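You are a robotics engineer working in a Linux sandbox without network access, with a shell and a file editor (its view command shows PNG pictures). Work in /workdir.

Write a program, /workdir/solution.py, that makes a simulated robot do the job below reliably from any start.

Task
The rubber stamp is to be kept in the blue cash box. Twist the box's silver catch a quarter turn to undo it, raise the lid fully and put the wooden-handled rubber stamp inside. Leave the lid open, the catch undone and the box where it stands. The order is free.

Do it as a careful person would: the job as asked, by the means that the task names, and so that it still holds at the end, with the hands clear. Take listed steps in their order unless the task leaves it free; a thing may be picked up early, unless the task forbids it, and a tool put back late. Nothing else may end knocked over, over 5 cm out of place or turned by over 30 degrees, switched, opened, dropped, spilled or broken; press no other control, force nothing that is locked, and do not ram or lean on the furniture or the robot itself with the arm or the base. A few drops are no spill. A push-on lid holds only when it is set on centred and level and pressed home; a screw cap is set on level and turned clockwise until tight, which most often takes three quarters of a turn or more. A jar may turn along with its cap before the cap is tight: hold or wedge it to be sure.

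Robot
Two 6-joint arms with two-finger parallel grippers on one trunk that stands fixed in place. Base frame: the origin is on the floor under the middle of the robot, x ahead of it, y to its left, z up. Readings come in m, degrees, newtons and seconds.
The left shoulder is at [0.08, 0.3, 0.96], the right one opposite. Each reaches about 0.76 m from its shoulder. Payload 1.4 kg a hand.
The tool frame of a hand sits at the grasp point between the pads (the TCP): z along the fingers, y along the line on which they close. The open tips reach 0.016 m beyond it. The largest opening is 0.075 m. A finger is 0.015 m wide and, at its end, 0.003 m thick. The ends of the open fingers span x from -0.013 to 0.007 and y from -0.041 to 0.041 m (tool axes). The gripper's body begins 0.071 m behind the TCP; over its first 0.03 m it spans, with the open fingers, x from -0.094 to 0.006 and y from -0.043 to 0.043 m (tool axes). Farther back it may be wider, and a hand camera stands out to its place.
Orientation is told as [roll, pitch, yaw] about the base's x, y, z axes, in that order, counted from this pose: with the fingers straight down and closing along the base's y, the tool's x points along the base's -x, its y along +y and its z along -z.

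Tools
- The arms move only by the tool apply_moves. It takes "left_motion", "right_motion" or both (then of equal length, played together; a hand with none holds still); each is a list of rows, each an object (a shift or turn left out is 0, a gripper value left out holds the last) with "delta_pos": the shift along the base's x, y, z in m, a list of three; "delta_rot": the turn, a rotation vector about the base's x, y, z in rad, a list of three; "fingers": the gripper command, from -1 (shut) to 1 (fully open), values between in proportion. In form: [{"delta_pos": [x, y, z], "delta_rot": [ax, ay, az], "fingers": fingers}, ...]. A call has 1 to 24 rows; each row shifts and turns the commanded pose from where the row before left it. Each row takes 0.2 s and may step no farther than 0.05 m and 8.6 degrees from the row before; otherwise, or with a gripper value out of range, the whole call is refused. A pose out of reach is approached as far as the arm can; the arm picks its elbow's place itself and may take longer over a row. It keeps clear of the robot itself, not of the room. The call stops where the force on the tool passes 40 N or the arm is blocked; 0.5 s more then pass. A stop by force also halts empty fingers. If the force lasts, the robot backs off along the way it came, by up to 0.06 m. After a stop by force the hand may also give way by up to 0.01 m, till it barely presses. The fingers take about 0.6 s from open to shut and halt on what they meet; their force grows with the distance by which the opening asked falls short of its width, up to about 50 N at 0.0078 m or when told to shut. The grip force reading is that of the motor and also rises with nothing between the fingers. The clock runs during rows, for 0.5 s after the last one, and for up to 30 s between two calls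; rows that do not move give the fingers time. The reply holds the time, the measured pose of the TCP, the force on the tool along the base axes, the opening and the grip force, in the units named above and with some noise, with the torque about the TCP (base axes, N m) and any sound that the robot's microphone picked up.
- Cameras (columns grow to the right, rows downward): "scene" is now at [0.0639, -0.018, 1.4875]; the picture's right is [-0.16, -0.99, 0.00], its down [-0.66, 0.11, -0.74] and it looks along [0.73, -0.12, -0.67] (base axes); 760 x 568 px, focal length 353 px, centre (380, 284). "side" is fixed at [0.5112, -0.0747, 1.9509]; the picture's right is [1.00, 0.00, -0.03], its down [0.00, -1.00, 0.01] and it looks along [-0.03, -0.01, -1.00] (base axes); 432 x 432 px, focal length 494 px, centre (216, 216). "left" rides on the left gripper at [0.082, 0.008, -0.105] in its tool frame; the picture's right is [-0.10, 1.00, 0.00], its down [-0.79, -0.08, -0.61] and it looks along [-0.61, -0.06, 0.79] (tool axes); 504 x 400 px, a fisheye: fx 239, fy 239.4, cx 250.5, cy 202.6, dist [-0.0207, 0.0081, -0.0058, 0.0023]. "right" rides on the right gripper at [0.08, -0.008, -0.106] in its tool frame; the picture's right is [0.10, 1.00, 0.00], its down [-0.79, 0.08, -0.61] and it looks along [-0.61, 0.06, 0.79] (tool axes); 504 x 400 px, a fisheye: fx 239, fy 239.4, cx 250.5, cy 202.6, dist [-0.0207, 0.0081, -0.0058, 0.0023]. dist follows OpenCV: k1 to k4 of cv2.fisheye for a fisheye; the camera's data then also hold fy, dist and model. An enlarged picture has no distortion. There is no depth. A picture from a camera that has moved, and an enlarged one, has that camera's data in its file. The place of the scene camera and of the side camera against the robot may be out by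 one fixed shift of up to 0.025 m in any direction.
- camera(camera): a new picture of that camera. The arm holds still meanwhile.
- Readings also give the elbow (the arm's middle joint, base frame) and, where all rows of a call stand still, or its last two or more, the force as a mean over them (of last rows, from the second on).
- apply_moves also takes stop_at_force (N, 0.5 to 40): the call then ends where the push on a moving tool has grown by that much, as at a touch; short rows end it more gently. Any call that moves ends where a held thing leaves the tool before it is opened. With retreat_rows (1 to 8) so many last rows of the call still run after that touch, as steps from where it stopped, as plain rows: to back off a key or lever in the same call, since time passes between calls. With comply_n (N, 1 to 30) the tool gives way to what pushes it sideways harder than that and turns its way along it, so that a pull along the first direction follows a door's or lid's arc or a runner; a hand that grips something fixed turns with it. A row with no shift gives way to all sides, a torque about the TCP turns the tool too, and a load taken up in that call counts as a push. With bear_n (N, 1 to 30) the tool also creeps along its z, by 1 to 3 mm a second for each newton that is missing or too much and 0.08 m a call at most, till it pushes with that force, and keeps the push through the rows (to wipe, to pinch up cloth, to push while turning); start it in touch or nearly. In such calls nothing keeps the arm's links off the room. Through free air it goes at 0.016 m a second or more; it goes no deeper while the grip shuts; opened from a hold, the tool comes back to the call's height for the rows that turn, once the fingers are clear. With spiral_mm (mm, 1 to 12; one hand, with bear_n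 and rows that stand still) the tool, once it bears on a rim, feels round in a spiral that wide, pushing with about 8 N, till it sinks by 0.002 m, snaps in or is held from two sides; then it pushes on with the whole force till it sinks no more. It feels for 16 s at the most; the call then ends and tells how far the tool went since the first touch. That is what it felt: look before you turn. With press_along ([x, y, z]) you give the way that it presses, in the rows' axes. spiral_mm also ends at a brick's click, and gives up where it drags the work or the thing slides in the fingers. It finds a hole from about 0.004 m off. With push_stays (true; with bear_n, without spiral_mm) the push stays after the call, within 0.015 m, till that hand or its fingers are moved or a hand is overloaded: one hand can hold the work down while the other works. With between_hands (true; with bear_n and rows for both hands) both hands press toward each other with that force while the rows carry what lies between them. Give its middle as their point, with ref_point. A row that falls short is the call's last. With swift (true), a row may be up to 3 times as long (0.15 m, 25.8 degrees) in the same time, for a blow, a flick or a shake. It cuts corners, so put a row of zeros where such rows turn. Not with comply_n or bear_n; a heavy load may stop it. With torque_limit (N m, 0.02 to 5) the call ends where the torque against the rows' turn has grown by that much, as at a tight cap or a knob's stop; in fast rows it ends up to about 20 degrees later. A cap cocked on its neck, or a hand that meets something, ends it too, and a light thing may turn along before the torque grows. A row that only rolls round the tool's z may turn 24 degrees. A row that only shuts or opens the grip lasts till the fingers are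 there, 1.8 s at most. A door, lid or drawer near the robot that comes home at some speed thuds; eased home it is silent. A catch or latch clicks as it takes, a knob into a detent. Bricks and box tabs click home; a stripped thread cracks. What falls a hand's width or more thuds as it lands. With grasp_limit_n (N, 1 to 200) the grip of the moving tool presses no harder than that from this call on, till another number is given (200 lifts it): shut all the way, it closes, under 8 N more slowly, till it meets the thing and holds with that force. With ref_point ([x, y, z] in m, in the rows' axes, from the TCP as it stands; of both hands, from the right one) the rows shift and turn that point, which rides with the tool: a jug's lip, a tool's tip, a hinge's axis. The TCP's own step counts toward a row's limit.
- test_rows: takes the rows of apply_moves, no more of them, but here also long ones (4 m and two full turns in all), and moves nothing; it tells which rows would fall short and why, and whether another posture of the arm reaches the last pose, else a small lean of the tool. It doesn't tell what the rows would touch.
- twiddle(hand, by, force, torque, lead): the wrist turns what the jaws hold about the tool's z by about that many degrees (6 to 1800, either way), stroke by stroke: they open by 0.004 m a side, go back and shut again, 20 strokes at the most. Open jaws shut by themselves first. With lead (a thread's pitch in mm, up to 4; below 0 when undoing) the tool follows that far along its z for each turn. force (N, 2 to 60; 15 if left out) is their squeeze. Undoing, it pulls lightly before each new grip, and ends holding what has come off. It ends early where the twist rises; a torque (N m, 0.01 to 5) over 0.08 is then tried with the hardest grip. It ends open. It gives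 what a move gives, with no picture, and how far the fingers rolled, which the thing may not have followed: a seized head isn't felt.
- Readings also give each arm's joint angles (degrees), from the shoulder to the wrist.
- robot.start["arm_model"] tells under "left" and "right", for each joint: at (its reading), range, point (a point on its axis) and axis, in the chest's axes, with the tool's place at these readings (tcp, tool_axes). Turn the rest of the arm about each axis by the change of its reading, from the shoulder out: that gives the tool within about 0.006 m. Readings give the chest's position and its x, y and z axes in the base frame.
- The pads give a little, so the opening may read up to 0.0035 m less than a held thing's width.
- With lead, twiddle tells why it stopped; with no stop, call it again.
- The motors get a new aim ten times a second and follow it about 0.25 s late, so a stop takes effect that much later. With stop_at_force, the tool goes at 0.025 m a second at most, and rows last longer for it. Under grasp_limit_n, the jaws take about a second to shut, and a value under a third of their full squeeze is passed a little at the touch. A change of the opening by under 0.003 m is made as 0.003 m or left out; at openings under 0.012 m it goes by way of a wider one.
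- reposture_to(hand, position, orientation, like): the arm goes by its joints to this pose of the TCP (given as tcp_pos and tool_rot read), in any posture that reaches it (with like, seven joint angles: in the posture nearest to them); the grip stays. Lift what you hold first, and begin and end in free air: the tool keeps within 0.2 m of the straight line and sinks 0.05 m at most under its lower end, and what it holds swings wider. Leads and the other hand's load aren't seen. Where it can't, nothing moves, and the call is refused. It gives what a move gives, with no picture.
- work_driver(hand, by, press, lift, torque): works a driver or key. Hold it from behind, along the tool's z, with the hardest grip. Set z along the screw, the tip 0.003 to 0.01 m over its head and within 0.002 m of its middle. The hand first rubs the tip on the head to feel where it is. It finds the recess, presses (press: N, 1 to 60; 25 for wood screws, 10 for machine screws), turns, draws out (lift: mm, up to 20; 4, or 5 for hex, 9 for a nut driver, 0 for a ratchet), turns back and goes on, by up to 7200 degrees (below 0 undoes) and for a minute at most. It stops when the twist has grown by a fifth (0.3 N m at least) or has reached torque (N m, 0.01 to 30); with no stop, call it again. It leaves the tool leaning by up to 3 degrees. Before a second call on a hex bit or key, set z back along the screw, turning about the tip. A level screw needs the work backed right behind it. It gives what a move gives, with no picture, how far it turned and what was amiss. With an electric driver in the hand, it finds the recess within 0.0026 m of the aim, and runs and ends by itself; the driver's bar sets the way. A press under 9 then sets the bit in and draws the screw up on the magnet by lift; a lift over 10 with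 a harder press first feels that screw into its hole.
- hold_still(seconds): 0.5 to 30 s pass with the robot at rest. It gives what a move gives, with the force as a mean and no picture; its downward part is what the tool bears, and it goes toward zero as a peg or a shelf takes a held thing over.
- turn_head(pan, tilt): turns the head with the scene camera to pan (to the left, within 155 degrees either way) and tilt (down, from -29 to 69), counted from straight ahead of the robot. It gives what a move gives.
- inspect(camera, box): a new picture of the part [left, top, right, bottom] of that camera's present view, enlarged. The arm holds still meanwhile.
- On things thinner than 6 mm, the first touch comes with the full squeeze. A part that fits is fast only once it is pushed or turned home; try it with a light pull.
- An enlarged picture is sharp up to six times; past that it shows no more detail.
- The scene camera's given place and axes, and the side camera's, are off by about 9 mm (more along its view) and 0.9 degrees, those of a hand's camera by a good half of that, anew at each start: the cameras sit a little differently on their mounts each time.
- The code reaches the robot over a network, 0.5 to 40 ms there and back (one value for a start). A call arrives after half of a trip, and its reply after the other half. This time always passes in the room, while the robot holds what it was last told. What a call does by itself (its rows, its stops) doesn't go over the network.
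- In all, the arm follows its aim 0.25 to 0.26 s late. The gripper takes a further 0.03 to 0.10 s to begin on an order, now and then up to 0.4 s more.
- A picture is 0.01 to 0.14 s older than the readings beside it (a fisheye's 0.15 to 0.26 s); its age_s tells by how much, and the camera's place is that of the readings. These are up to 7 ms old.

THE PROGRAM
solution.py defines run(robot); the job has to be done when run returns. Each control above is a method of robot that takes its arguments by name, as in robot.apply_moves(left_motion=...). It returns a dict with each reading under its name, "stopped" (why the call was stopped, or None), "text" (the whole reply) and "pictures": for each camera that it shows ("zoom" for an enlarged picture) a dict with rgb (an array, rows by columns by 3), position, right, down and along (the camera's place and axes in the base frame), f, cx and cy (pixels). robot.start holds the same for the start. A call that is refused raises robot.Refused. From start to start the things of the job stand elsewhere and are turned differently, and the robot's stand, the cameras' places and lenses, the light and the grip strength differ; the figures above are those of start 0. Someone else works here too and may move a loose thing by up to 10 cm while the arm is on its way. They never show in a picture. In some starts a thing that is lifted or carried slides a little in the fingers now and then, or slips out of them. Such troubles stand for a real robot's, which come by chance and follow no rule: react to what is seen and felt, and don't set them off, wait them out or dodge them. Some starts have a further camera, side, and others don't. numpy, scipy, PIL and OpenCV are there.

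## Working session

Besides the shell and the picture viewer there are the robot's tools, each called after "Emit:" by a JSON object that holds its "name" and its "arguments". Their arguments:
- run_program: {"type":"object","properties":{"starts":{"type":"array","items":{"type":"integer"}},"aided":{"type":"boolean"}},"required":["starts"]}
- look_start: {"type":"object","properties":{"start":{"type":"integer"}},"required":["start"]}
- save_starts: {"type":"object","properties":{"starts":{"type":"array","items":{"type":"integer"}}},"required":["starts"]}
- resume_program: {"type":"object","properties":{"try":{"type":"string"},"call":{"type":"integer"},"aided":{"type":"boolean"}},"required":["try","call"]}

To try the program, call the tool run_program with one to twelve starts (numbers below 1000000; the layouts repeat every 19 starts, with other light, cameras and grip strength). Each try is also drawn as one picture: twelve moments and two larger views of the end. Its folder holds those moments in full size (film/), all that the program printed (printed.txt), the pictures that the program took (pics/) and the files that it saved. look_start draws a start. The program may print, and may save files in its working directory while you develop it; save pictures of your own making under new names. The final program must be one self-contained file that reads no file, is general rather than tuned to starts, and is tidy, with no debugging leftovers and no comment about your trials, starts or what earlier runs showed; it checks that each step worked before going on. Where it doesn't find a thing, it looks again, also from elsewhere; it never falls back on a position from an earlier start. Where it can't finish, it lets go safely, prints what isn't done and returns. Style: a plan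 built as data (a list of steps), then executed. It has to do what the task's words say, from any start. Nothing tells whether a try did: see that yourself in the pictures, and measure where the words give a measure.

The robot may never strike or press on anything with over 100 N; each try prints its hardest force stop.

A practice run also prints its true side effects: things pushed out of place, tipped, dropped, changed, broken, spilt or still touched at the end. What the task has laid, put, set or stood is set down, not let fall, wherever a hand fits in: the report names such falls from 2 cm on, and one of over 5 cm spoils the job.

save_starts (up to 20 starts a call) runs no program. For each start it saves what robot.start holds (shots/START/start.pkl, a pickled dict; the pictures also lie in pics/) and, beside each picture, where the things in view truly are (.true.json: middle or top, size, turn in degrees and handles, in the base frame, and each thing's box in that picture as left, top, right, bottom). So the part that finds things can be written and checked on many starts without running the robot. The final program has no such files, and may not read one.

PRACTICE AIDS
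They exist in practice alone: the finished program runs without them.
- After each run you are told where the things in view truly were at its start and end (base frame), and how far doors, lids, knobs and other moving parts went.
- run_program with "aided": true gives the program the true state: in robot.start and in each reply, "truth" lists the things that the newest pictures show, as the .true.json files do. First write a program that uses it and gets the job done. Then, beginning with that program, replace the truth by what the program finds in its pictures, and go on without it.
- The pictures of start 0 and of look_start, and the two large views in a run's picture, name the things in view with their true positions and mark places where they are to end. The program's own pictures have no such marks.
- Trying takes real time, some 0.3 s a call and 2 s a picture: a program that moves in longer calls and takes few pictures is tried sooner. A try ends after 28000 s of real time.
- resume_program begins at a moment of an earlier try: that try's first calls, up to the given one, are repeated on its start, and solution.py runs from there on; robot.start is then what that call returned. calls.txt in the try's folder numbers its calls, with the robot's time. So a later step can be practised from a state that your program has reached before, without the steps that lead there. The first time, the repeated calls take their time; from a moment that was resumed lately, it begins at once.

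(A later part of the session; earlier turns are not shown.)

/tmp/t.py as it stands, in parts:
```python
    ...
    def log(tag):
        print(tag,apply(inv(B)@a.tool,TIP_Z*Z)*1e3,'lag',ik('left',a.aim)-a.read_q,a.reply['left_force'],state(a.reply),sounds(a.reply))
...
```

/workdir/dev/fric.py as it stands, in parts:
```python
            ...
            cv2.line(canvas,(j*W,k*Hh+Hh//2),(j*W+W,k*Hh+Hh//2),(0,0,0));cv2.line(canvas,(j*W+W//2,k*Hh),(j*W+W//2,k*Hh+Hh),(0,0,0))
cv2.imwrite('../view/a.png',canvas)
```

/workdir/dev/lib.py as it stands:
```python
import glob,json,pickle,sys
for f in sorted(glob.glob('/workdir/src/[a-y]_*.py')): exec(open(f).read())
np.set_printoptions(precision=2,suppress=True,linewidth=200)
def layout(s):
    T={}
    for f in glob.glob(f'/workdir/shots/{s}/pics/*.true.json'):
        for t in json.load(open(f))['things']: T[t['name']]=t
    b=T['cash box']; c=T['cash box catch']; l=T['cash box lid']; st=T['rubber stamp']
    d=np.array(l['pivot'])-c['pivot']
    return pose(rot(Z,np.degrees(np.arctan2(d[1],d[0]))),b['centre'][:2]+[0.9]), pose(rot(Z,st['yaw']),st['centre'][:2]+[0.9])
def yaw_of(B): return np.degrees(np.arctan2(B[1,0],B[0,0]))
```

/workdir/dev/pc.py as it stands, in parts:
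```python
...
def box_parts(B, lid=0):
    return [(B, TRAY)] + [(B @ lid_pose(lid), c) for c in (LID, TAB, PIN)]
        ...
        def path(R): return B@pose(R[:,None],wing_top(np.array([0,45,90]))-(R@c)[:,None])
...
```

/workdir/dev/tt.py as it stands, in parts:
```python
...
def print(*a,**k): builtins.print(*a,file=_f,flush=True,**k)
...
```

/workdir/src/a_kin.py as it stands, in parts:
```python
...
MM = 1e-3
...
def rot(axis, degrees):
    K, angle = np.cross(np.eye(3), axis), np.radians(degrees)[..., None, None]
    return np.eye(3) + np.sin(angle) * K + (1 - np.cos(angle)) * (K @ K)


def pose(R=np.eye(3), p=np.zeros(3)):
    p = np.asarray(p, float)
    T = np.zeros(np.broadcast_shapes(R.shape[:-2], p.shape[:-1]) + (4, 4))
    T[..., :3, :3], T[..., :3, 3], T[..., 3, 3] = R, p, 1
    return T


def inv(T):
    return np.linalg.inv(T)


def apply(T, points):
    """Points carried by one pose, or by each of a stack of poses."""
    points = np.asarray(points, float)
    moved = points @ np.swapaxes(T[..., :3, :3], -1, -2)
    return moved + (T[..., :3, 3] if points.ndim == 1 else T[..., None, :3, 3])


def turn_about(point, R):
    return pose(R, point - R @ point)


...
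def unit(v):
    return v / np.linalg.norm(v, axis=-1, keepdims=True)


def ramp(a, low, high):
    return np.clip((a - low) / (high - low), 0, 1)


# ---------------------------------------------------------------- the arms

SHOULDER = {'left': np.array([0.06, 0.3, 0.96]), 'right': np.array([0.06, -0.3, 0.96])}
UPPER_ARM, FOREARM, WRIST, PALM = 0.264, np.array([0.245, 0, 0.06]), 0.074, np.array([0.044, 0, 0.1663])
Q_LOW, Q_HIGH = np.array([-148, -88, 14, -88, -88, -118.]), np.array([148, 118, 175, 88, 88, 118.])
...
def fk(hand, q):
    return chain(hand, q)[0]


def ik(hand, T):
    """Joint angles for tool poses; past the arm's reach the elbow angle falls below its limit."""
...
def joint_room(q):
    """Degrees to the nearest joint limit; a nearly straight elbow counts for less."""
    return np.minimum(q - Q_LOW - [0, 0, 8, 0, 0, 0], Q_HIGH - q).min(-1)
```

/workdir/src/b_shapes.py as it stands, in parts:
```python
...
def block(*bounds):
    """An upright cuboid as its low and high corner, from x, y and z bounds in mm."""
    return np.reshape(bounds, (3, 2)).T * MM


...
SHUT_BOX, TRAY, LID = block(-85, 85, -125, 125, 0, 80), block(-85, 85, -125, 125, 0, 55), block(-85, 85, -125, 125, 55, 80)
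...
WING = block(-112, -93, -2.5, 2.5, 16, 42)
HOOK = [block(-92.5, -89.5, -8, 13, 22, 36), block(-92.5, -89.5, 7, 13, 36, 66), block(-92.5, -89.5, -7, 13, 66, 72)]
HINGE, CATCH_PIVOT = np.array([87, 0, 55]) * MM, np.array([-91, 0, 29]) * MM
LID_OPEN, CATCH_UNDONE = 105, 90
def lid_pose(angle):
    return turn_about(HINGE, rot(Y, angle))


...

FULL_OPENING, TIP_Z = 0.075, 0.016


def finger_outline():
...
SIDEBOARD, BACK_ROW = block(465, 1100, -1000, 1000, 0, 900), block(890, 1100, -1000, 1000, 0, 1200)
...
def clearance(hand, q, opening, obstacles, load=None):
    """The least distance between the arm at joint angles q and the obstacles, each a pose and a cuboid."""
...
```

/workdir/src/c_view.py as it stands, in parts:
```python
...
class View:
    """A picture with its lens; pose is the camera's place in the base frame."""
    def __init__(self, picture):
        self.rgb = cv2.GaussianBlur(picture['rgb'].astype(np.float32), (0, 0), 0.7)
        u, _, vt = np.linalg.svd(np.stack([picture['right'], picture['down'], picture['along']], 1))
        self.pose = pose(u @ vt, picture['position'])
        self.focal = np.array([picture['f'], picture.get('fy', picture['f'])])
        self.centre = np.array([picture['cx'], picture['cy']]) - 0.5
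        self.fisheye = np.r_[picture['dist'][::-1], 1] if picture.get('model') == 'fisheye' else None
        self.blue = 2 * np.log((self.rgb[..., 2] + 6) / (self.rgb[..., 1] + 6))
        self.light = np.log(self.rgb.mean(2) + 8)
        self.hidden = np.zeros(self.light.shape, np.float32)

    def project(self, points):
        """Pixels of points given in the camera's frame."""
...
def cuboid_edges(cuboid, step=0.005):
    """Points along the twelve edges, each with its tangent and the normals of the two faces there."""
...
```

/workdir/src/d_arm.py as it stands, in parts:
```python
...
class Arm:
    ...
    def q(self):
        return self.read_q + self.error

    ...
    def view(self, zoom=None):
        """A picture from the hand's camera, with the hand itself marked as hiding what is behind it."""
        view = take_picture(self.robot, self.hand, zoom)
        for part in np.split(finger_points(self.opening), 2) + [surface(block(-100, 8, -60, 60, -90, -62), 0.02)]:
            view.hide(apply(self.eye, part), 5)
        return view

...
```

View /workdir/view/a.png

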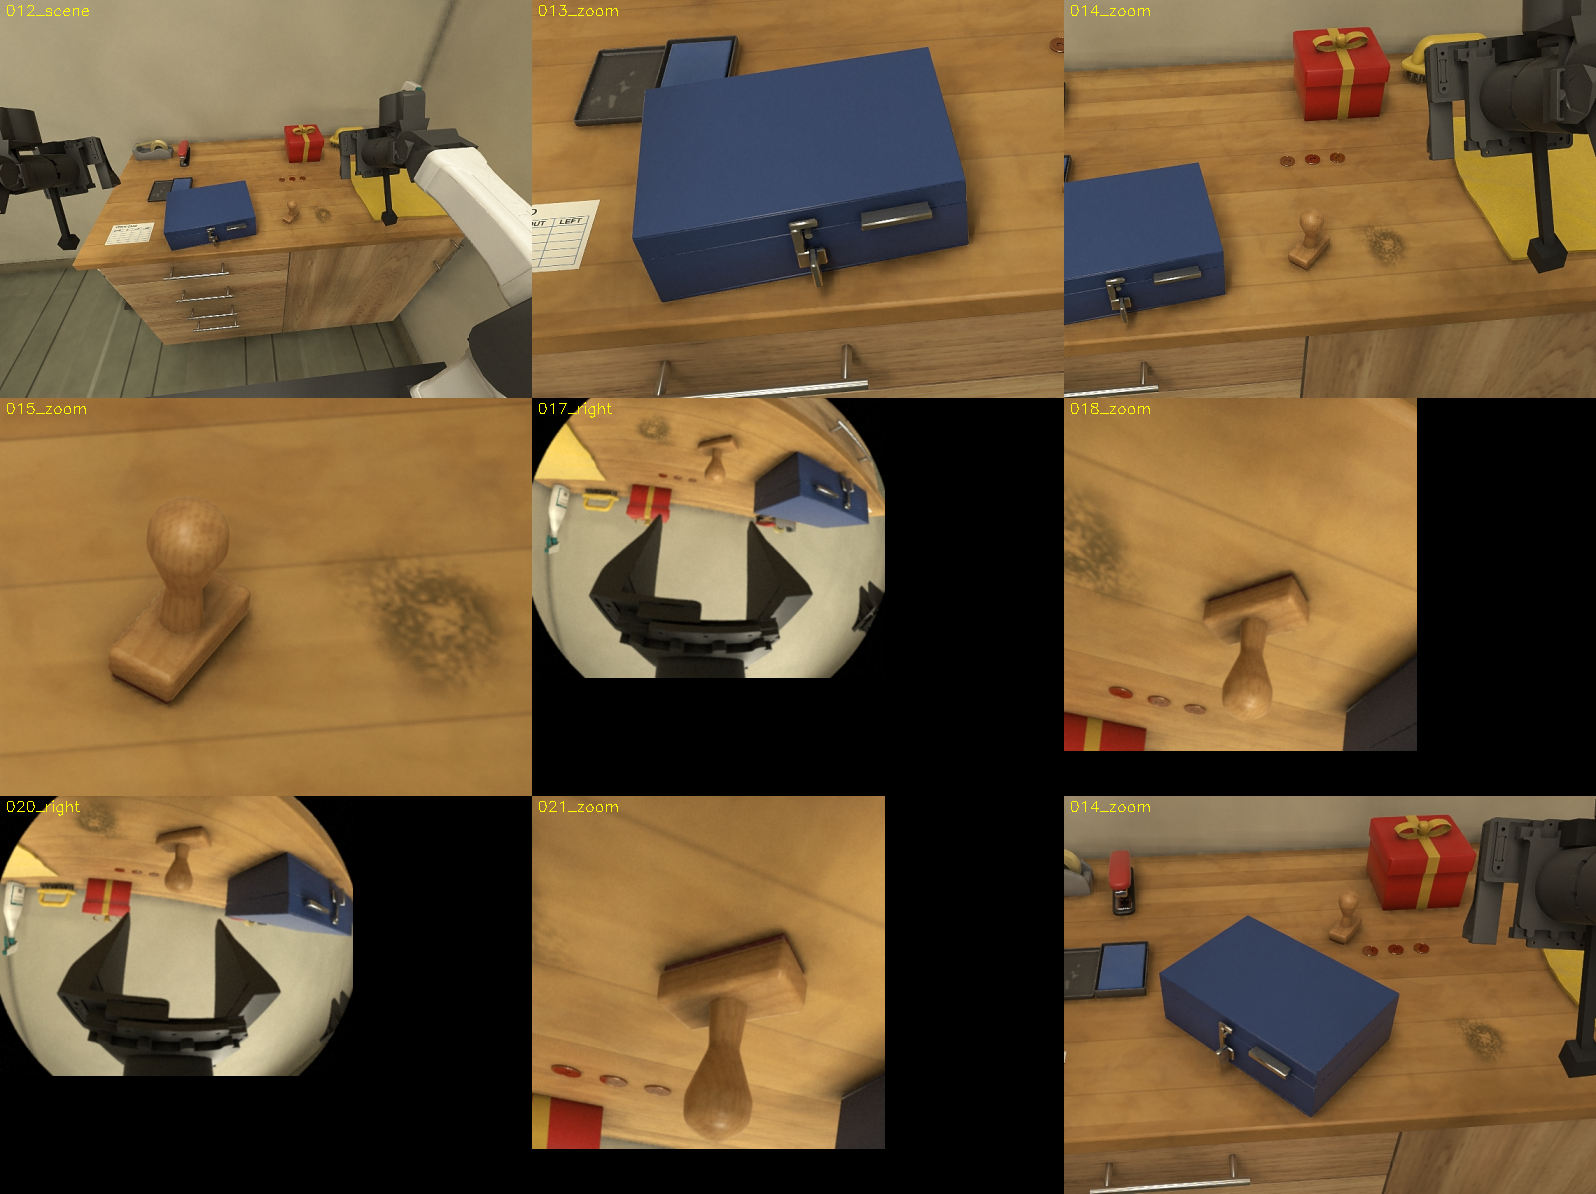

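```bash
cd /workdir/dev; cat > p3.py <<'E'
from lib import *
import time
exec(open('pc.py').read())
ANG=np.array([0,25,50,75,100.])
def search(score,mean,sd,n=60,rounds=7,first=400):
    rng=np.random.default_rng(0);P=mean+sd*rng.uniform(-1,1,size=(first,len(sd)))
    for k in range(rounds):
        s=score(P);o=np.argsort(-s)[:6]
        if k==rounds-1: return P[o[0]],s[o[0]]
        P=np.vstack([P[o],np.clip(P[np.resize(o,n)]+rng.normal(size=(n,len(sd)))*sd*0.25*0.7**k,mean-sd,mean+sd)])
def lid_tools(B,kind,flip,P,ANG=ANG):
    # P: spin0, spin1, lean a0,b0,a1,b1, y, padx
    t=ANG/100
    spin=P[:,None,0]*(1-t)+P[:,None,1]*t; a=P[:,None,2]*(1-t)+P[:,None,4]*t; b=P[:,None,3]*(1-t)+P[:,None,5]*t
    base=(rot(X,90*flip) if kind=='z' else rot(X,90+90*flip))@rot(Y,90)
    R=base@rot(X,a)@rot(Z,b)@rot(Y,spin)
    grip=np.stack([-0.0935+0*P[:,0],-0.068+(P[:,6] if kind=='z' else 0*P[:,6]),0.062+0*P[:,0]],-1)
    pad=np.stack([P[:,7],0*P[:,0],0.011+0*P[:,0]],-1)
    return B@lid_pose(ANG)@pose(R,grip[:,None]-(R@pad[:,None,:,None])[...,0])
def best_lid(B,hand,kind,flip,lean=12):
    op=0.006 if kind=='z' else 0.054
    def parts(P):
        T=lid_tools(B,kind,flip,P);q=ik(hand,T);room=joint_room(q)+4
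        good=np.argsort(-room.min(1))[:70];gap=np.full(room.shape,-50.);near=gap.copy()
        gap[good]=clearance(hand,q[good],op,[(pose(p=[-0.05,0,0]),SIDEBOARD),(B,TRAY)])/MM
        gap[good,0]=np.minimum(gap[good,0],clearance(hand,q[good,0],op+0.02,[(pose(p=[-0.05,0,0]),SIDEBOARD),(B,WING)])/MM)
        near[good]=clearance(hand,q[good],op,[(B@lid_pose(ANG),LID)])/MM
        return room,gap,near
    def score(P):
        room,gap,near=parts(P)
        return np.minimum(np.minimum(room.min(1)/2,np.minimum(gap.min(1)+3,near.min(1)*2+4)),8)+0.02*np.minimum(room.min(1),30)-0.02*np.abs(P[:,2:6]).mean(1)-0.01*np.abs(P[:,0]-P[:,1])*(kind=='z')
    P,s=search(score,np.r_[[0]*7,-0.0005],np.r_[100,100,[lean]*4,0.018,0.002])
    return s,P,[x[0] for x in parts(P[None])]
if __name__=='__main__':
  SW={4:[20],9:[20],11:[30],12:[30],2:[-30,50],14:[-20,50],18:[-30,50]}
  for s in range(19):
    for sw in [0]+SW.get(s,[]):
        B=layout(s)[0]@pose(rot(Z,sw));t=time.time()
        res=sorted([(*best_lid(B,h,k,f),h,k,f) for h in SHOULDER for k in 'yz' for f in (-1,1)],key=lambda r:-r[0])
        print(s,'%.0f'%yaw_of(B),'sw',sw,' | '.join('%.1f %s %s%d spin %.0f %.0f'%(r[0],r[3][0],r[4],r[5],*r[1][:2]) for r in res[:2]),'room',res[0][2][0].round(),'%.1fs'%(time.time()-t),flush=True)
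E
OMP_NUM_THREADS=1 timeout 500 python3 p3.py
```

```text
0 40 sw 0 4.5 r y-1 spin 28 -99 | -3.7 l z1 spin -36 -89 room [65. 67. 67. 47. 14.] 1.6s
1 -117 sw 0 7.7 l z-1 spin -87 -87 | -22.2 l z1 spin 100 92 room [34. 52. 64. 74. 76.] 1.7s
2 174 sw 0 -19.1 r z-1 spin 100 55 | -21.7 l z1 spin 100 96 room [-18. -16. -35. -35. -10.] 1.7s
2 144 sw -30 -10.3 r z1 spin -87 -73 | -25.2 r z-1 spin 64 52 room [-12. -17. -19. -18.  -7.] 1.3s
2 -136 sw 50 7.7 l z-1 spin -87 -87 | -7.9 l y-1 spin 100 37 room [31. 42. 48. 59. 64.] 1.4s
3 -46 sw 0 8.0 r z-1 spin -86 -84 | 3.6 r y-1 spin 21 -99 room [21. 43. 61. 55. 47.] 1.4s
4 -130 sw 0 7.7 l z-1 spin -87 -87 | -22.3 l z1 spin 100 92 room [33. 45. 50. 60. 73.] 1.3s
4 -110 sw 20 7.6 l z-1 spin -88 -83 | -22.1 l z1 spin 39 92 room [35. 57. 69. 62. 55.] 1.4s
5 -8 sw 0 7.4 r y-1 spin 10 -99 | 4.2 r z-1 spin -29 -88 room [41. 40. 49. 62. 65.] 1.5s
6 8 sw 0 7.0 l y-1 spin 12 -100 | -2.9 r y-1 spin 1 -100 room [41. 39. 45. 46. 19.] 1.4s
7 21 sw 0 3.9 r y-1 spin 40 -100 | -18.2 l z-1 spin -8 97 room [77. 73. 60. 42.  8.] 1.4s
8 -89 sw 0 7.6 r z-1 spin -89 -85 | 6.4 l y-1 spin 21 -100 room [34. 38. 47. 63. 55.] 1.6s
9 -161 sw 0 6.6 l z-1 spin -88 -81 | -17.5 l z1 spin 100 50 room [23. 26. 38. 50. 67.] 1.7s
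9 -141 sw 20 7.9 l z-1 spin -89 -85 | -22.5 l z1 spin 100 91 room [36. 51. 58. 72. 75.] 1.5s
10 -107 sw 0 7.6 l z-1 spin -88 -83 | -15.3 l z1 spin 42 43 room [33. 53. 71. 62. 47.] 1.5s
11 -174 sw 0 -5.4 l z-1 spin -93 -89 | -14.0 l y-1 spin 100 32 room [-10.  11.  11.  12.  14.] 1.5s
11 -144 sw 30 8.3 l z-1 spin -85 -85 | -5.7 l y-1 spin 95 34 room [26. 31. 38. 48. 49.] 1.6s
12 -167 sw 0 1.5 l z-1 spin -91 -86 | -16.7 l z1 spin 93 77 room [ 5. 12. 15. 19. 26.] 1.5s
12 -137 sw 30 7.6 l z-1 spin -89 -85 | -6.4 l y-1 spin 96 50 room [35. 38. 47. 62. 56.] 1.5s
13 -97 sw 0 8.1 l z-1 spin -86 -86 | 3.0 r z-1 spin -93 -86 room [29. 49. 66. 63. 36.] 1.4s
14 165 sw 0 -14.8 r z1 spin -100 -86 | -26.5 r z-1 spin 78 48 room [-23. -28. -16.  20.  43.] 1.4s
14 145 sw -20 -9.8 r z1 spin -83 -79 | -25.5 r z-1 spin 58 56 room [-15. -18. -17.  -7.  23.] 1.5s
14 -145 sw 50 7.7 l z-1 spin -88 -89 | -5.9 l y-1 spin 100 49 room [29. 31. 37. 46. 52.] 1.5s
15 -93 sw 0 7.7 r z-1 spin -87 -87 | 6.3 l z-1 spin -74 -89 room [33. 39. 46. 55. 67.] 1.6s
16 -103 sw 0 7.6 l z-1 spin -88 -83 | -16.8 l z1 spin 34 39 room [35. 54. 71. 66. 56.] 1.5s
17 -6 sw 0 7.0 l y-1 spin 3 -100 | 3.4 r y-1 spin 2 -100 room [34. 51. 63. 63. 32.] 1.4s
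18 175 sw 0 -15.6 r z1 spin -100 -72 | -17.8 l z1 spin 93 99 room [-24. -29. -20. -29.  28.] 1.4s
18 145 sw -30 -15.8 r z1 spin -75 -79 | -23.7 r z-1 spin 60 51 room [-30.  -5.  23.  35.  52.] 1.4s
18 -135 sw 50 7.6 l z-1 spin -88 -83 | -4.9 r z-1 spin -96 -92 room [35. 58. 64. 59. 56.] 1.4s
```

```bash
cd /workdir/dev; cat > p4.py <<'E'
from p3 import *
KNOB=np.array([0,0,0.063]); BLK=block(-31,31,-16,16,0,21); NECK=block(-7,7,-7,7,20,48)
def grip_tools(S,P):
    R=rot(Z,P[:,0])@rot(Y,90+P[:,1])@rot(Z,P[:,2]); pad=np.stack([-0.002+0*P[:,0],0*P[:,0],P[:,3]],-1)
    return pose(R,S-(R@pad[...,None])[...,0])
def best_grip(S,B,lid,hand):
    k=apply(S,KNOB); d=k-SHOULDER[hand]
    def parts(P):
        q=ik(hand,grip_tools(k,P));room=joint_room(q)+4;good=np.argsort(-room)[:150]
        g=np.full((3,len(P)),-50.)
        g[0,good]=clearance(hand,q[good],0.055,[(pose(),SIDEBOARD)])/MM
        g[1,good]=clearance(hand,q[good],0.055,box_parts(B,lid))/MM
        g[2,good]=clearance(hand,q[good],0.030,[(S,BLK),(S,NECK)])/MM
        return room,g
    def score(P):
        room,g=parts(P)
        return np.minimum(np.minimum(room,np.minimum(g[:2].min(0),g[2]*2+8)),12)-0.05*np.abs(P[:,2])-100*np.maximum(P[:,3]-0.004,0)
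    P,s=search(score,np.r_[np.degrees(np.arctan2(d[1],d[0])),40,0,0.005],np.r_[70,40,65,0.004],first=3000,rounds=9)
    r,g=parts(P[None]);return '%.1f %s yaw%+.0f pitch%.0f roll%.0f z%.0f room%.0f gaps %s'%(s,hand[0],P[0]-np.degrees(np.arctan2(d[1],d[0])),P[1],P[2],P[3]/MM,r[0],g[:,0].round())
WALLS=[block(-85,-82,-125,125,0,55),block(82,85,-125,125,0,55),block(-85,85,-125,-122,0,55),block(-85,85,122,125,0,55)]
def best_place(B,hand):
    def parts(P):
        k=apply(B,np.c_[P[:,4:6],0.066+0*P[:,0]]);T=grip_tools(k,P);q=ik(hand,T);room=joint_room(q)+4
        room=np.minimum(room,joint_room(ik(hand,pose(p=0.07*Z)@T))+4);good=np.argsort(-room)[:150]
        g=np.full(len(P),-50.);g[good]=clearance(hand,q[good],0.05,[(pose(),SIDEBOARD)]+box_parts(B,105))/MM
        return room,g
    def score(P):
        room,g=parts(P);return np.minimum(np.minimum(room,g),15)-0.05*np.abs(P[:,2])
    P,s=search(score,np.r_[0,45,0,0.003,0,0],np.r_[100,35,30,0.001,0.035,0.075],first=4000,rounds=8)
    return '%.0f %s yaw%.0f pitch%.0f'%(s,hand[0],P[0],P[1])
if __name__=='__main__':
  for s in range(19):
    B,S=layout(s)
    print(s,best_grip(S,B,0,'right'),'| open',best_grip(S,B,105,'right')[:30],'| L',best_grip(S,B,105,'left')[:5],'| place',best_place(B,'right'),best_place(B,'left'),flush=True)
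E
OMP_NUM_THREADS=1 timeout 500 python3 p4.py
```

```text
0 12.0 r yaw+35 pitch35 roll-0 z4 room29 gaps [ 34. 112.   8.] | open 12.0 r yaw+35 pitch35 roll-0 z | L -72.5 | place 1 r yaw20 pitch10 1 l yaw12 pitch10
1 11.9 r yaw-8 pitch34 roll0 z5 room37 gaps [ 32. 180.   6.] | open 11.9 r yaw-8 pitch34 roll0 z5  | L -34.5 | place -10 r yaw19 pitch15 -1 l yaw-29 pitch20
2 0.9 r yaw+13 pitch10 roll-50 z4 room4 gaps [ 4. 25. -2.] | open 0.9 r yaw+13 pitch10 roll-50 z | L -63.5 | place -1 r yaw46 pitch20 -1 l yaw-73 pitch20
3 0.0 r yaw+16 pitch9 roll-51 z6 room4 gaps [ 3.  8. -3.] | open -9.5 r yaw+9 pitch0 roll59 z6  | L -152. | place 1 r yaw9 pitch10 1 l yaw-9 pitch10
4 12.0 r yaw-25 pitch42 roll0 z1 room54 gaps [ 47. 122.   6.] | open 12.0 r yaw-25 pitch42 roll0 z1 | L 11.8  | place -13 r yaw16 pitch14 -1 l yaw-6 pitch20
5 12.0 r yaw+4 pitch29 roll-0 z2 room26 gaps [17. 22.  7.] | open 7.4 r yaw+31 pitch22 roll24 z7 | L -44.5 | place 1 r yaw28 pitch10 1 l yaw-39 pitch10
6 12.0 r yaw-11 pitch28 roll-0 z1 room76 gaps [19. 70.  7.] | open 12.0 r yaw-11 pitch28 roll-0 z | L 12.0  | place 1 r yaw9 pitch10 1 l yaw-9 pitch10
7 12.0 r yaw-3 pitch42 roll-0 z2 room35 gaps [48. 59.  6.] | open 12.0 r yaw-3 pitch42 roll-0 z2 | L -58.0 | place 1 r yaw-0 pitch10 1 l yaw-13 pitch10
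8 -5.8 r yaw+30 pitch11 roll-41 z5 room1 gaps [-2. -4. -1.] | open -14.9 r yaw-45 pitch4 roll56 z | L -39.8 | place 1 r yaw-9 pitch10 1 l yaw17 pitch10
9 12.0 r yaw+27 pitch28 roll0 z1 room37 gaps [ 16. 102.   7.] | open 12.0 r yaw+15 pitch31 roll-0 z | L -108. | place -3 r yaw69 pitch19 -1 l yaw-22 pitch17
10 12.0 r yaw+11 pitch35 roll0 z4 room25 gaps [33. 63.  6.] | open 12.0 r yaw+36 pitch29 roll-0 z | L -19.3 | place -1 r yaw4 pitch20 -1 l yaw-35 pitch21
11 4.1 r yaw+10 pitch16 roll-40 z6 room8 gaps [ 7. 21. -1.] | open 4.1 r yaw+10 pitch16 roll-40 z | L -35.8 | place -1 r yaw57 pitch20 0 l yaw-36 pitch14
12 12.0 r yaw-7 pitch46 roll-0 z1 room43 gaps [47. 66.  7.] | open 12.0 r yaw-7 pitch46 roll-0 z1 | L 3.3 l | place -1 r yaw84 pitch21 -1 l yaw-53 pitch20
13 11.8 r yaw+7 pitch31 roll0 z6 room35 gaps [24. 54.  8.] | open 11.1 r yaw+27 pitch26 roll17 z | L -14.9 | place -1 r yaw7 pitch21 -1 l yaw-66 pitch20
14 12.0 r yaw-7 pitch46 roll-0 z1 room34 gaps [ 47. 174.   7.] | open 12.0 r yaw-7 pitch46 roll-0 z1 | L -54.6 | place 1 r yaw25 pitch10 -1 l yaw-75 pitch20
15 12.0 r yaw+14 pitch48 roll0 z3 room19 gaps [48. 40.  5.] | open 11.1 r yaw+54 pitch25 roll19 z | L -13.7 | place -1 r yaw23 pitch20 -1 l yaw-40 pitch20
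16 12.0 r yaw+5 pitch30 roll-0 z4 room40 gaps [ 21. 183.   7.] | open 12.0 r yaw+5 pitch30 roll-0 z4 | L -22.8 | place -6 r yaw34 pitch17 -1 l yaw-7 pitch20
17 11.8 r yaw+11 pitch27 roll-0 z6 room36 gaps [ 15. 113.   8.] | open 11.8 r yaw+11 pitch27 roll-0 z | L -44.8 | place 1 r yaw2 pitch10 1 l yaw-12 pitch10
18 12.0 r yaw-13 pitch51 roll0 z3 room33 gaps [48. 29.  5.] | open 12.0 r yaw-13 pitch51 roll0 z3 | L -81.4 | place -1 r yaw44 pitch20 -1 l yaw-82 pitch20
```

```bash
cd /workdir/dev; cat > c1.py <<'E'
from lib import *
ims=[]
o=pickle.load(open('../runs/015_start25/o.pkl','rb'));o2=pickle.load(open('../runs/015_start22/o.pkl','rb'))
for p,sl in ((o['wide'],np.s_[230:430,250:550]),(o2['wide'],np.s_[80:280,270:570]),(o['hand'][1][0],np.s_[0:200,100:400])):
    rgb=cv2.GaussianBlur(p['rgb'].astype(np.float32),(0,0),1.0)[sl]+4
    L=np.log(rgb); m=np.median(L.reshape(-1,3),0); L=L-m
    maps=[L.mean(2)*200,(L[...,0]-L[...,1])*700,(L[...,1]-L[...,2])*400,(L[...,0]-2*L[...,1]+L[...,2])*450]
    ims.append(np.hstack([p['rgb'][sl][...,::-1]]+[np.repeat(np.clip(128+x,0,255).astype(np.uint8)[...,None],3,2) for x in maps]))
cv2.imwrite('../view/a.png',np.vstack(ims))
E
python3 c1.py
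```

```text
(no output)
```

View /workdir/view/a.png

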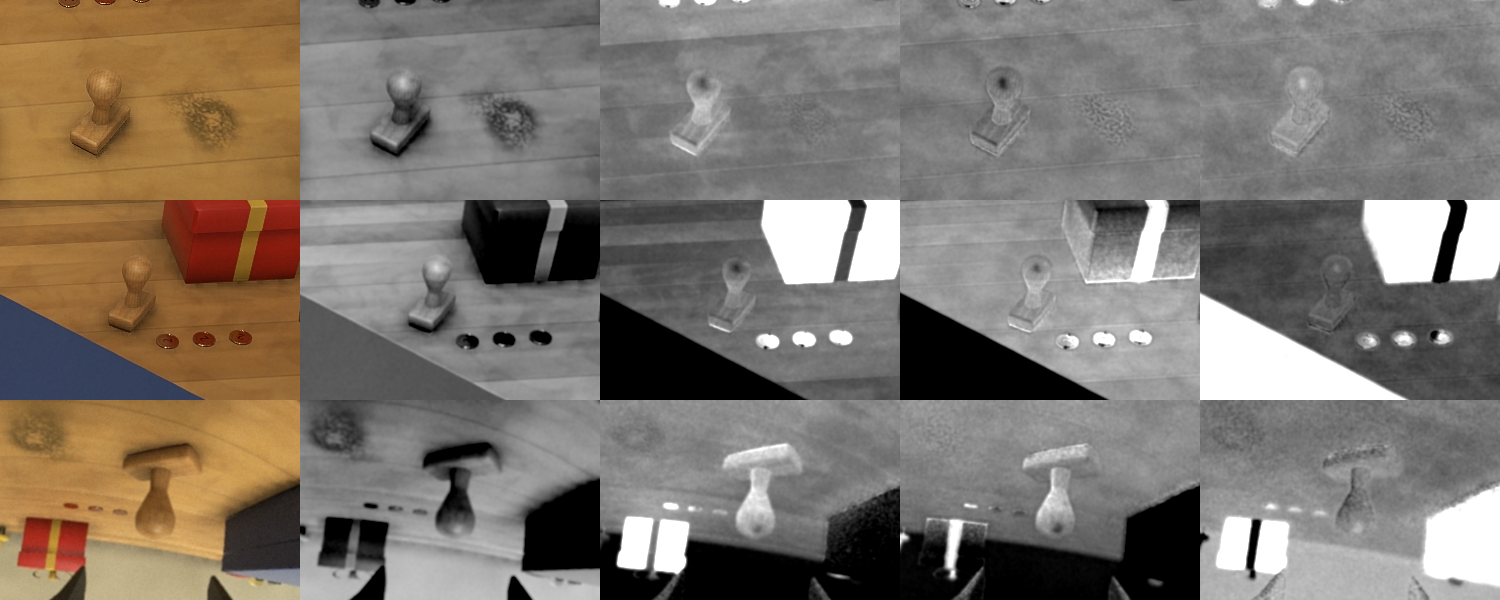

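```bash
cd /workdir/dev; cat >> ../src/a_kin.py <<'E'
E
python3 - <<'E'
p='/workdir/src/a_kin.py';s=open(p).read()
s=s.replace('''

# ---------------------------------------------------------------- the arms
''','''

def search(score, middle, span, first=400, size=60, rounds=7):
    """The best row of parameters within middle +- span and its score, by random trials that close in."""
    random, middle, span = np.random.default_rng(0), np.asarray(middle, float), np.asarray(span, float)
    trials = np.vstack([middle, middle + span * random.uniform(-1, 1, (first, len(span)))])
    for k in range(rounds):
        best = trials[np.argsort(-score(trials))[:size // 8]]
        trials = np.resize(best, (size, len(span))) + random.normal(size=(size, len(span))) * span * 0.2 * 0.7 ** k
        trials = np.vstack([best, np.clip(trials, middle - span, middle + span)])
    scores = score(trials)
    return trials[np.argmax(scores)], scores.max()


# ---------------------------------------------------------------- the arms
''')
open(p,'w').write(s)
E
cat > c2.py <<'E'
from lib import *
o=pickle.load(open('../runs/015_start25/o.pkl','rb'))
S=pose(rot(Z,o['stamp']['yaw']),o['stamp']['centre'][:2]+[0.9])
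ims=[]
# rectify onto the plane through the stamp's axis that faces the camera
for p,cam in ((o['near'],None),(o['hand'][1][1],1),(o['hand'][0][1],0)):
    v=View(p)
    C=v.pose if cam is None else fk('right',o['hand'][cam][2])@inv(o['hand'][cam][3])
    k=apply(S,[0,0,0.04]); d=k-C[:3,3]; side=unit(np.cross(d,Z))
    u,w=np.meshgrid(np.arange(-50,50,0.2),np.arange(100,-25,-0.2))
    pts=S[:3,3]+u[...,None]*MM*side+w[...,None]*MM*Z
    px=v.project((pts-C[:3,3])@C[:3,:3]).astype(np.float32)
    im=cv2.remap(p['rgb'],px[...,0],px[...,1],cv2.INTER_CUBIC)[...,::-1].copy()
    im=np.clip((im.astype(float)-20)*1.4,0,255).astype(np.uint8)
    for a in range(0,500,50):
        for b in range(0,625,50): cv2.circle(im,(a,b),1,(255,255,0),-1)
    print('elev',np.degrees(np.arcsin(-unit(d)[2])),'range',np.linalg.norm(d)); ims.append(im)
cv2.imwrite('../view/b.png',np.hstack(ims))
E
python3 c2.py; cd ../shots; python3 - <<'E'
import sys; sys.path.insert(0,'/workdir/dev')
from lib import *
ims=[]
for s in (2,11,14,18):
    st=pickle.load(open(f'/workdir/shots/{s}/start.pkl','rb'));B,_=layout(s);v=View(st['pictures']['scene'])
    u,w=np.meshgrid(np.arange(-150,150,0.8),np.arange(110,-30,-0.8))
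    px=v.project(apply(inv(v.pose)@B,np.stack([0*u+87,u,w],-1).reshape(-1,3)*MM)).reshape(*u.shape,2).astype(np.float32)
    im=cv2.remap(st['pictures']['scene']['rgb'],px[...,0],px[...,1],cv2.INTER_CUBIC)[...,::-1].copy(); ims.append(np.clip(im*1.6,0,255).astype(np.uint8))
b=cv2.imread('/workdir/view/b.png');cv2.imwrite('/workdir/view/a.png',np.vstack([b,np.hstack(ims)[:,:1500]]))
E
```

```text
elev 45.26106680977615 range 0.7690885319649486
elev 22.02399750020767 range 0.19486900066596685
elev 28.403321761129817 range 0.26564077869893266
```

View /workdir/view/a.png

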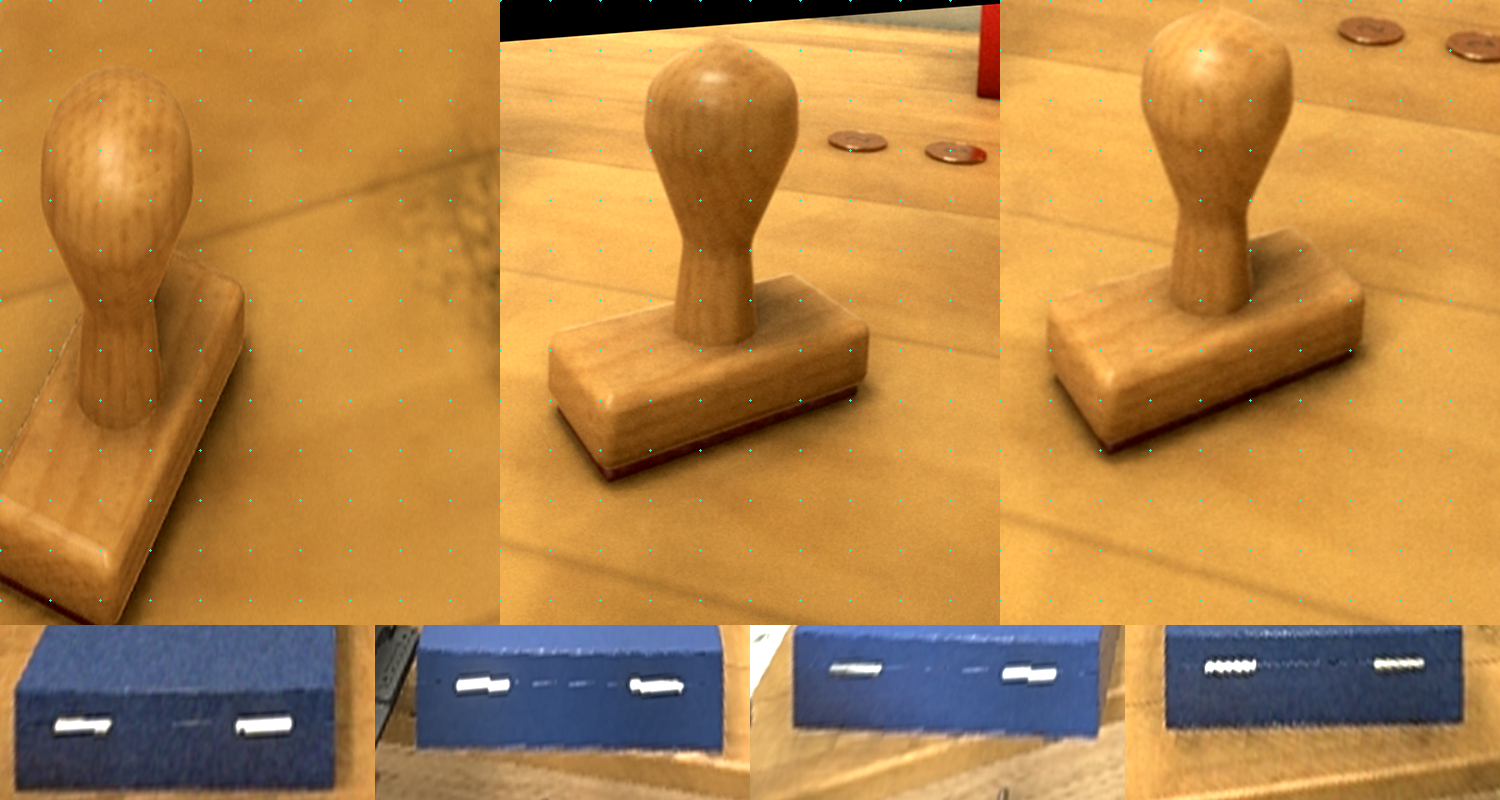

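```bash
cd /workdir/src; python3 - <<'E'
p='b_shapes.py';s=open(p).read()
s=s.replace('''HINGE, CATCH_PIVOT =''','''HINGE_BARS = [block(85, 90, -93, -50, 52, 58), block(85, 90, 50, 93, 52, 58)]
HINGE, CATCH_PIVOT =''')
s=s.replace('''

FULL_OPENING, TIP_Z =''','''

# The stamp's frame lies under its block. It rests upright, on a long side or on an end.
STAMP_BLOCK, STAMP_NECK = block(-31, 31, -16, 16, 0, 19), block(-6, 6, -6, 6, 19, 44)
KNOB, KNOB_RADIUS = 0.063 * Z, 0.015
RESTS = [pose(), pose(rot(X, 91), [0, 0.03, 0.016]), pose(rot(Y, 110), [-0.02, 0, 0.0355])]

FULL_OPENING, TIP_Z =''')
open(p,'w').write(s)
p='a_kin.py';s=open(p).read()
s=s.replace('''def turn_about(point, R):''','''def stand(x, y, yaw, z=0):
    return pose(rot(Z, yaw), np.stack(np.broadcast_arrays(x, y, z), -1))


def yaw_of(T):
    return np.degrees(np.arctan2(T[1, 0], T[0, 0]))


def turn_about(point, R):''')
s=s.replace('''def ramp(a''','''def dot(a, b):
    return np.sum(a * b, -1)


def ramp(a''')
open(p,'w').write(s)
p='c_view.py';s=open(p).read()
s=s.replace('''        self.light =''','''        self.red = np.log((self.rgb[..., 0] + 4) / (self.rgb[..., 1] + 4))
        self.light =''')
s+='''

def blur(image, pixels):
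    return cv2.GaussianBlur(image, (0, 0), pixels)


def stamp_wood(view, mm):
    """2 where the picture shows the stamp's wood, 1 for the paler wood of the table, 0 elsewhere; mm is in pixels."""
    red = blur(view.red, max(0.7 * mm, 0.7))
    wood = ramp(red, 0.12, 0.2) * ramp(-red, -0.68, -0.58) * ramp(-view.blue, 0.6, 0.9) * (1 - view.hidden)
    usual = np.median(red[wood > 0.9]) if np.any(wood > 0.9) else 0
    table = (wood * (np.abs(red - usual) < 0.07)).astype(np.float32) + 1e-4
    width = 2 * int(40 * mm) + 1
    usual = cv2.blur(table * np.clip(red, usual - 0.07, usual + 0.07), (width, width)) / cv2.blur(table, (width, width))
    return wood * (1 + ramp(red - usual, 0.01, 0.055))


BLOCK_EDGES = cuboid_edges(block(-30.5, 30.5, -15.5, 15.5, 3, 18.5), 0.0075)
# Balls that trace the handle: height, radius, and how fast the radius grows with the height.
HANDLE = np.array([(23, 7.7, -0.06), (28, 7.4, -0.06), (33, 7.1, -0.06), (45, 8.9, 0.39), (50, 10.8, 0.39), (55, 12.8, 0.39)])
CROWN = np.radians([-15, 5, 25, 45, 65, 82])


def stamp_outline(M):
    """For stamps at poses M in a camera's frame: points on their edges, outward normals, which are seen, which are outline."""
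    axis, knob = M[:, None, :3, 2], apply(M, KNOB)[:, None]
    sight = unit(knob)
    side = np.cross(axis, sight)
    length = np.linalg.norm(side, axis=-1) + 1e-6
    side, up = side / length[..., None], np.cross(sight, side) / length[..., None]
    lean = np.concatenate([-np.arcsin(np.clip(HANDLE[:, 2] / length, -1, 1)), CROWN + 0 * length], 1)[..., None]
    heights, radii = np.r_[HANDLE[:, 0] * MM, KNOB[2] + 0 * CROWN], np.r_[HANDLE[:, 1] * MM, KNOB_RADIUS + 0 * CROWN]
    centres = apply(M, heights[:, None] * Z)
    normals = [np.sin(lean) * up + sign * np.cos(lean) * side for sign in (-1, 1)]
    handle = np.concatenate([centres + radii[:, None] * normal for normal in normals], 1)
    corners = apply(M, BLOCK_EDGES[:, 0])
    tangent, first, second = (BLOCK_EDGES[:, k] @ np.swapaxes(M[:, :3, :3], 1, 2) for k in (1, 2, 3))
    facing = np.stack([dot(first, corners), dot(second, corners)])
    across = unit(np.cross(tangent, corners))
    points = np.concatenate([handle, corners], 1)
    normals = np.concatenate(normals + [across * np.sign(dot(across, first + second))[..., None]], 1)
    every = np.ones(handle.shape[:2], bool)
    seen, rays = np.c_[every, facing.min(0) < 0], unit(points)
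    for k in (1, 4, 6):
        seen &= dot(centres[:, k], centres[:, k])[:, None] - dot(rays, centres[:, k, None]) ** 2 > (0.9 * radii[k]) ** 2
    return points, normals, seen, np.c_[every, facing.max(0) > 0]


class StampFinder:
    """Scores stamp poses in one picture by the edges and by the hue of the wood."""

    def __init__(self, view, reach):
        self.view, self.mm = view, view.focal[0] * MM / reach
        self.wood = stamp_wood(view, self.mm)
        width = max(0.7 * self.mm, 0.8)
        slopes = sum(np.square(cv2.Sobel(image, -1, 1, 0) + 1j * cv2.Sobel(image, -1, 0, 1)) * (width / 8) ** 2
                     for image in (blur(view.light, width), 2 * blur(view.red, 1.3 * width)))
        strongest = cv2.dilate(np.abs(slopes), np.ones((2 * int(2 * width) + 1,) * 2))
        edges = slopes / (0.018 ** 2 + 0.5 * np.abs(slopes) + 0.5 * strongest)
        self.sharp = np.dstack([edges.real, edges.imag, self.wood]).astype(np.float32)
        self.soft = blur(self.sharp, 2.5 * self.mm) * np.float32([2, 2, 1])

    def score(self, M, maps):
        points, normals, seen, outline = stamp_outline(M)
        pixels = self.view.project(points)
        step = self.view.project(points + 3 * MM * normals) - pixels
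        on, inner, outer, hidden = (cv2.remap(image, (pixels + k * step).astype(np.float32), None, cv2.INTER_LINEAR)
                                    for image, k in ((maps, 0), (maps, -1), (maps, 1), (self.view.hidden, 0)))
        u, v = np.moveaxis(unit(step + 1e-9), -1, 0)
        edge = on[..., 0] * (u * u - v * v) + on[..., 1] * 2 * u * v
        hue = np.clip(inner[..., 2] - outer[..., 2], -1, 1)
        weight = seen * (1 - hidden) * np.where(outline, 1, 0.3)
        return dot(weight, edge + 0.6 * outline * hue) / (weight.sum(1) + 8) * np.clip(
            dot(weight, inner[..., 2]) / (weight.sum(1) + 1e-6), 0, 1)

    def fit(self, place, span, first=1200):
        """The best parameters for place, which gives poses in the camera's frame, and their score."""
        rough, _ = search(lambda P: self.score(place(P), self.soft), 0 * span, span, first, rounds=5)
        return search(lambda P: self.score(place(P), self.sharp), rough, 0.25 * span, size=80, rounds=8)

    def hints(self, count):
        """Pixels of the patches that look most like the stamp."""
        patches = blur(self.wood, 8 * self.mm) - np.maximum(blur(self.wood, 22 * self.mm), 0.8)
        v, u = np.nonzero((patches == cv2.dilate(patches, np.ones((int(50 * self.mm),) * 2))) & (patches > 0.05))
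        return np.c_[u, v][np.argsort(-patches[v, u])[:count]]
'''
open(p,'w').write(s)
E
sed -i '/^def yaw_of/d' ../dev/lib.py
cd ../dev; cat > c3.py <<'E'
from lib import *
import time
def draw(p,v,M,ims,size=70):
    pts,n,seen,out=stamp_outline(M[None]);px=v.project(pts[0][seen[0]]);c=px.mean(0);r=max(np.ptp(px,axis=0))*0.9
    k=200/(2*r);A=np.array([[k,0,100-k*c[0]],[0,k,100-k*c[1]]]);im=cv2.warpAffine(p['rgb'],A,(200,200),flags=cv2.INTER_CUBIC)[...,::-1].copy()
    for u in px: cv2.circle(im,tuple(np.round((A@np.r_[u,1])*8).astype(int)),8,(0,255,0),-1,cv2.LINE_AA,3)
    ims.append(im)
def find(v,rng=0.8):
    f=StampFinder(v,rng);res=[]
    for px in f.hints(8):
        ray=v.pose[:3,:3]@v.rays(px);c=v.pose[:3,3]+ray*(0.925-v.pose[2,3])/ray[2]
        if not(0.42<c[0]<0.92 and abs(c[1])<0.55): continue
        for k,rest in enumerate(RESTS):
            place=lambda P:inv(v.pose)@stand(c[0]+P[:,0],c[1]+P[:,1],P[:,2],0.9)@rest
            P,s=f.fit(place,np.array([0.04,0.03,180 if k else 90]));res.append((s,k,c[:2]+P[:2],P[2],place(P[None])[0],tuple(px)))
    return sorted(res,key=lambda r:-r[0])
if __name__=='__main__':
    ims=[]
    for n in (25,22):
        o=pickle.load(open(f'../runs/015_start{n}/o.pkl','rb'))
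        for p in (o['wide'],o['near']):
            t=time.time();v=View(p);r=find(v);print(n,o['stamp']['centre'],o['stamp']['yaw'],['%.2f k%d %s %.0f'%x[:4] for x in r[:4]],len(r),'%.1fs'%(time.time()-t));draw(p,v,r[0][4],ims)
        S=stand(*o['stamp']['centre'][:2],o['stamp']['yaw'],0.9)
        for p,z,q,eye,op in o['hand']:
            for pic in (p,z):
                v=View(pic);C=eye@inv(fk('right',q));f=StampFinder(v,np.linalg.norm(apply(C@S,KNOB)))
                place=lambda P:C@pose(p=P[:,:3])@S@pose(rot(Z,P[:,3]))
                P,s=f.fit(place,np.array([0.03,0.03,0.02,30]),3000);print('  hand %.2f'%s,P[:3]*1e3,P[3]);draw(pic,v,place(P[None])[0],ims)
    for s in range(19):
        p=pickle.load(open(f'../shots/{s}/start.pkl','rb'))['pictures']['scene'];v=View(p);r=find(v);S=layout(s)[1]
        if r: print(s,(r[0][2]-S[:2,3])*1e3,'%.0f'%((r[0][3]-yaw_of(S)+90)%180-90),['%.2f k%d'%x[:2] for x in r[:2]],'other %.2f'%max([x[0] for x in r if np.linalg.norm(x[2]-r[0][2])>0.06]+[0]));draw(p,v,r[0][4],ims)
    while len(ims)%7: ims.append(ims[0]*0)
    cv2.imwrite('../view/a.png',np.vstack([np.hstack(ims[k:k+7]) for k in range(0,len(ims),7)]))
E
OMP_NUM_THREADS=1 timeout 500 python3 c3.py
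```

```text
25 [0.584, -0.161, 0.939] 138.0 ['0.58 k0 [ 0.59 -0.14] -39', '0.37 k2 [ 0.62 -0.14] 167', '0.34 k2 [ 0.92 -0.15] 80', '0.33 k1 [ 0.63 -0.05] 9'] 21 1.7s
25 [0.584, -0.161, 0.939] 138.0 ['0.66 k0 [ 0.59 -0.14] -42', '0.37 k2 [ 0.61 -0.14] 163', '0.26 k1 [ 0.59 -0.11] 153', '0.24 k2 [ 0.57 -0.25] 6'] 18 1.5s
  hand 0.73 [ 8.67 16.02 11.72] 1.333033039838622
  hand 0.75 [ 4.86  9.41 17.59] 4.359979661175466
  hand 0.89 [ 6.23  8.9  10.91] 4.726705884013814
  hand 0.78 [ 7.5   9.64 11.9 ] 3.401227535229154
22 [0.829, -0.23, 0.939] 143.0 ['0.56 k0 [ 0.84 -0.23] -36', '0.54 k0 [ 0.84 -0.23] -36', '0.46 k1 [ 0.89 -0.42] 147', '0.37 k1 [ 0.8  -0.23] 42'] 21 1.5s
22 [0.829, -0.23, 0.939] 143.0 ['0.72 k0 [ 0.84 -0.23] -38', '0.31 k2 [ 0.89 -0.27] 131', '0.28 k2 [ 0.8 -0.3] 116', '0.26 k2 [ 0.74 -0.28] 15'] 9 0.9s
0 [-22.04  18.05] 3 ['0.47 k0', '0.41 k2'] other 0.41
1 [-275.77   -5.42] 29 ['0.43 k2', '0.36 k1'] other 0.35
2 [-321.85  513.37] -77 ['0.48 k2', '0.45 k0'] other 0.45
3 [-21.53  -5.68] 2 ['0.60 k0', '0.40 k2'] other 0.40
4 [17.11  4.64] 14 ['0.46 k0', '0.40 k2'] other 0.40
5 [-286.64  -46.8 ] 7 ['0.41 k2', '0.34 k2'] other 0.34
6 [-149.05  -47.78] -50 ['0.43 k2', '0.42 k2'] other 0.42
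7 [-226.07   42.89] -36 ['0.44 k2', '0.40 k2'] other 0.40
8 [-338.51 -136.47] -54 ['0.41 k2', '0.38 k2'] other 0.38
9 [-5.73 15.61] -2 ['0.42 k0', '0.40 k2'] other 0.40
10 [-243.6  -237.55] 53 ['0.50 k2', '0.44 k2'] other 0.44
11 [-3.35 -5.24] -8 ['0.46 k0', '0.34 k2'] other 0.34
12 [-38.88  -4.69] -1 ['0.63 k0', '0.44 k2'] other 0.44
13 [37.07 33.56] 82 ['0.44 k1', '0.41 k2'] other 0.41
14 [ 11.09 -11.48] -0 ['0.62 k0', '0.36 k1'] other 0.35
15 [50.2  63.37] -61 ['0.43 k2', '0.41 k0'] other 0.41
16 [-271.48  375.19] -20 ['0.39 k2', '0.38 k2'] other 0.38
17 [-270.5   620.77] -26 ['0.30 k1', '0.29 k1'] other 0.25
18 [41.84 20.68] 58 ['0.34 k1', '0.33 k2'] other 0.33
```

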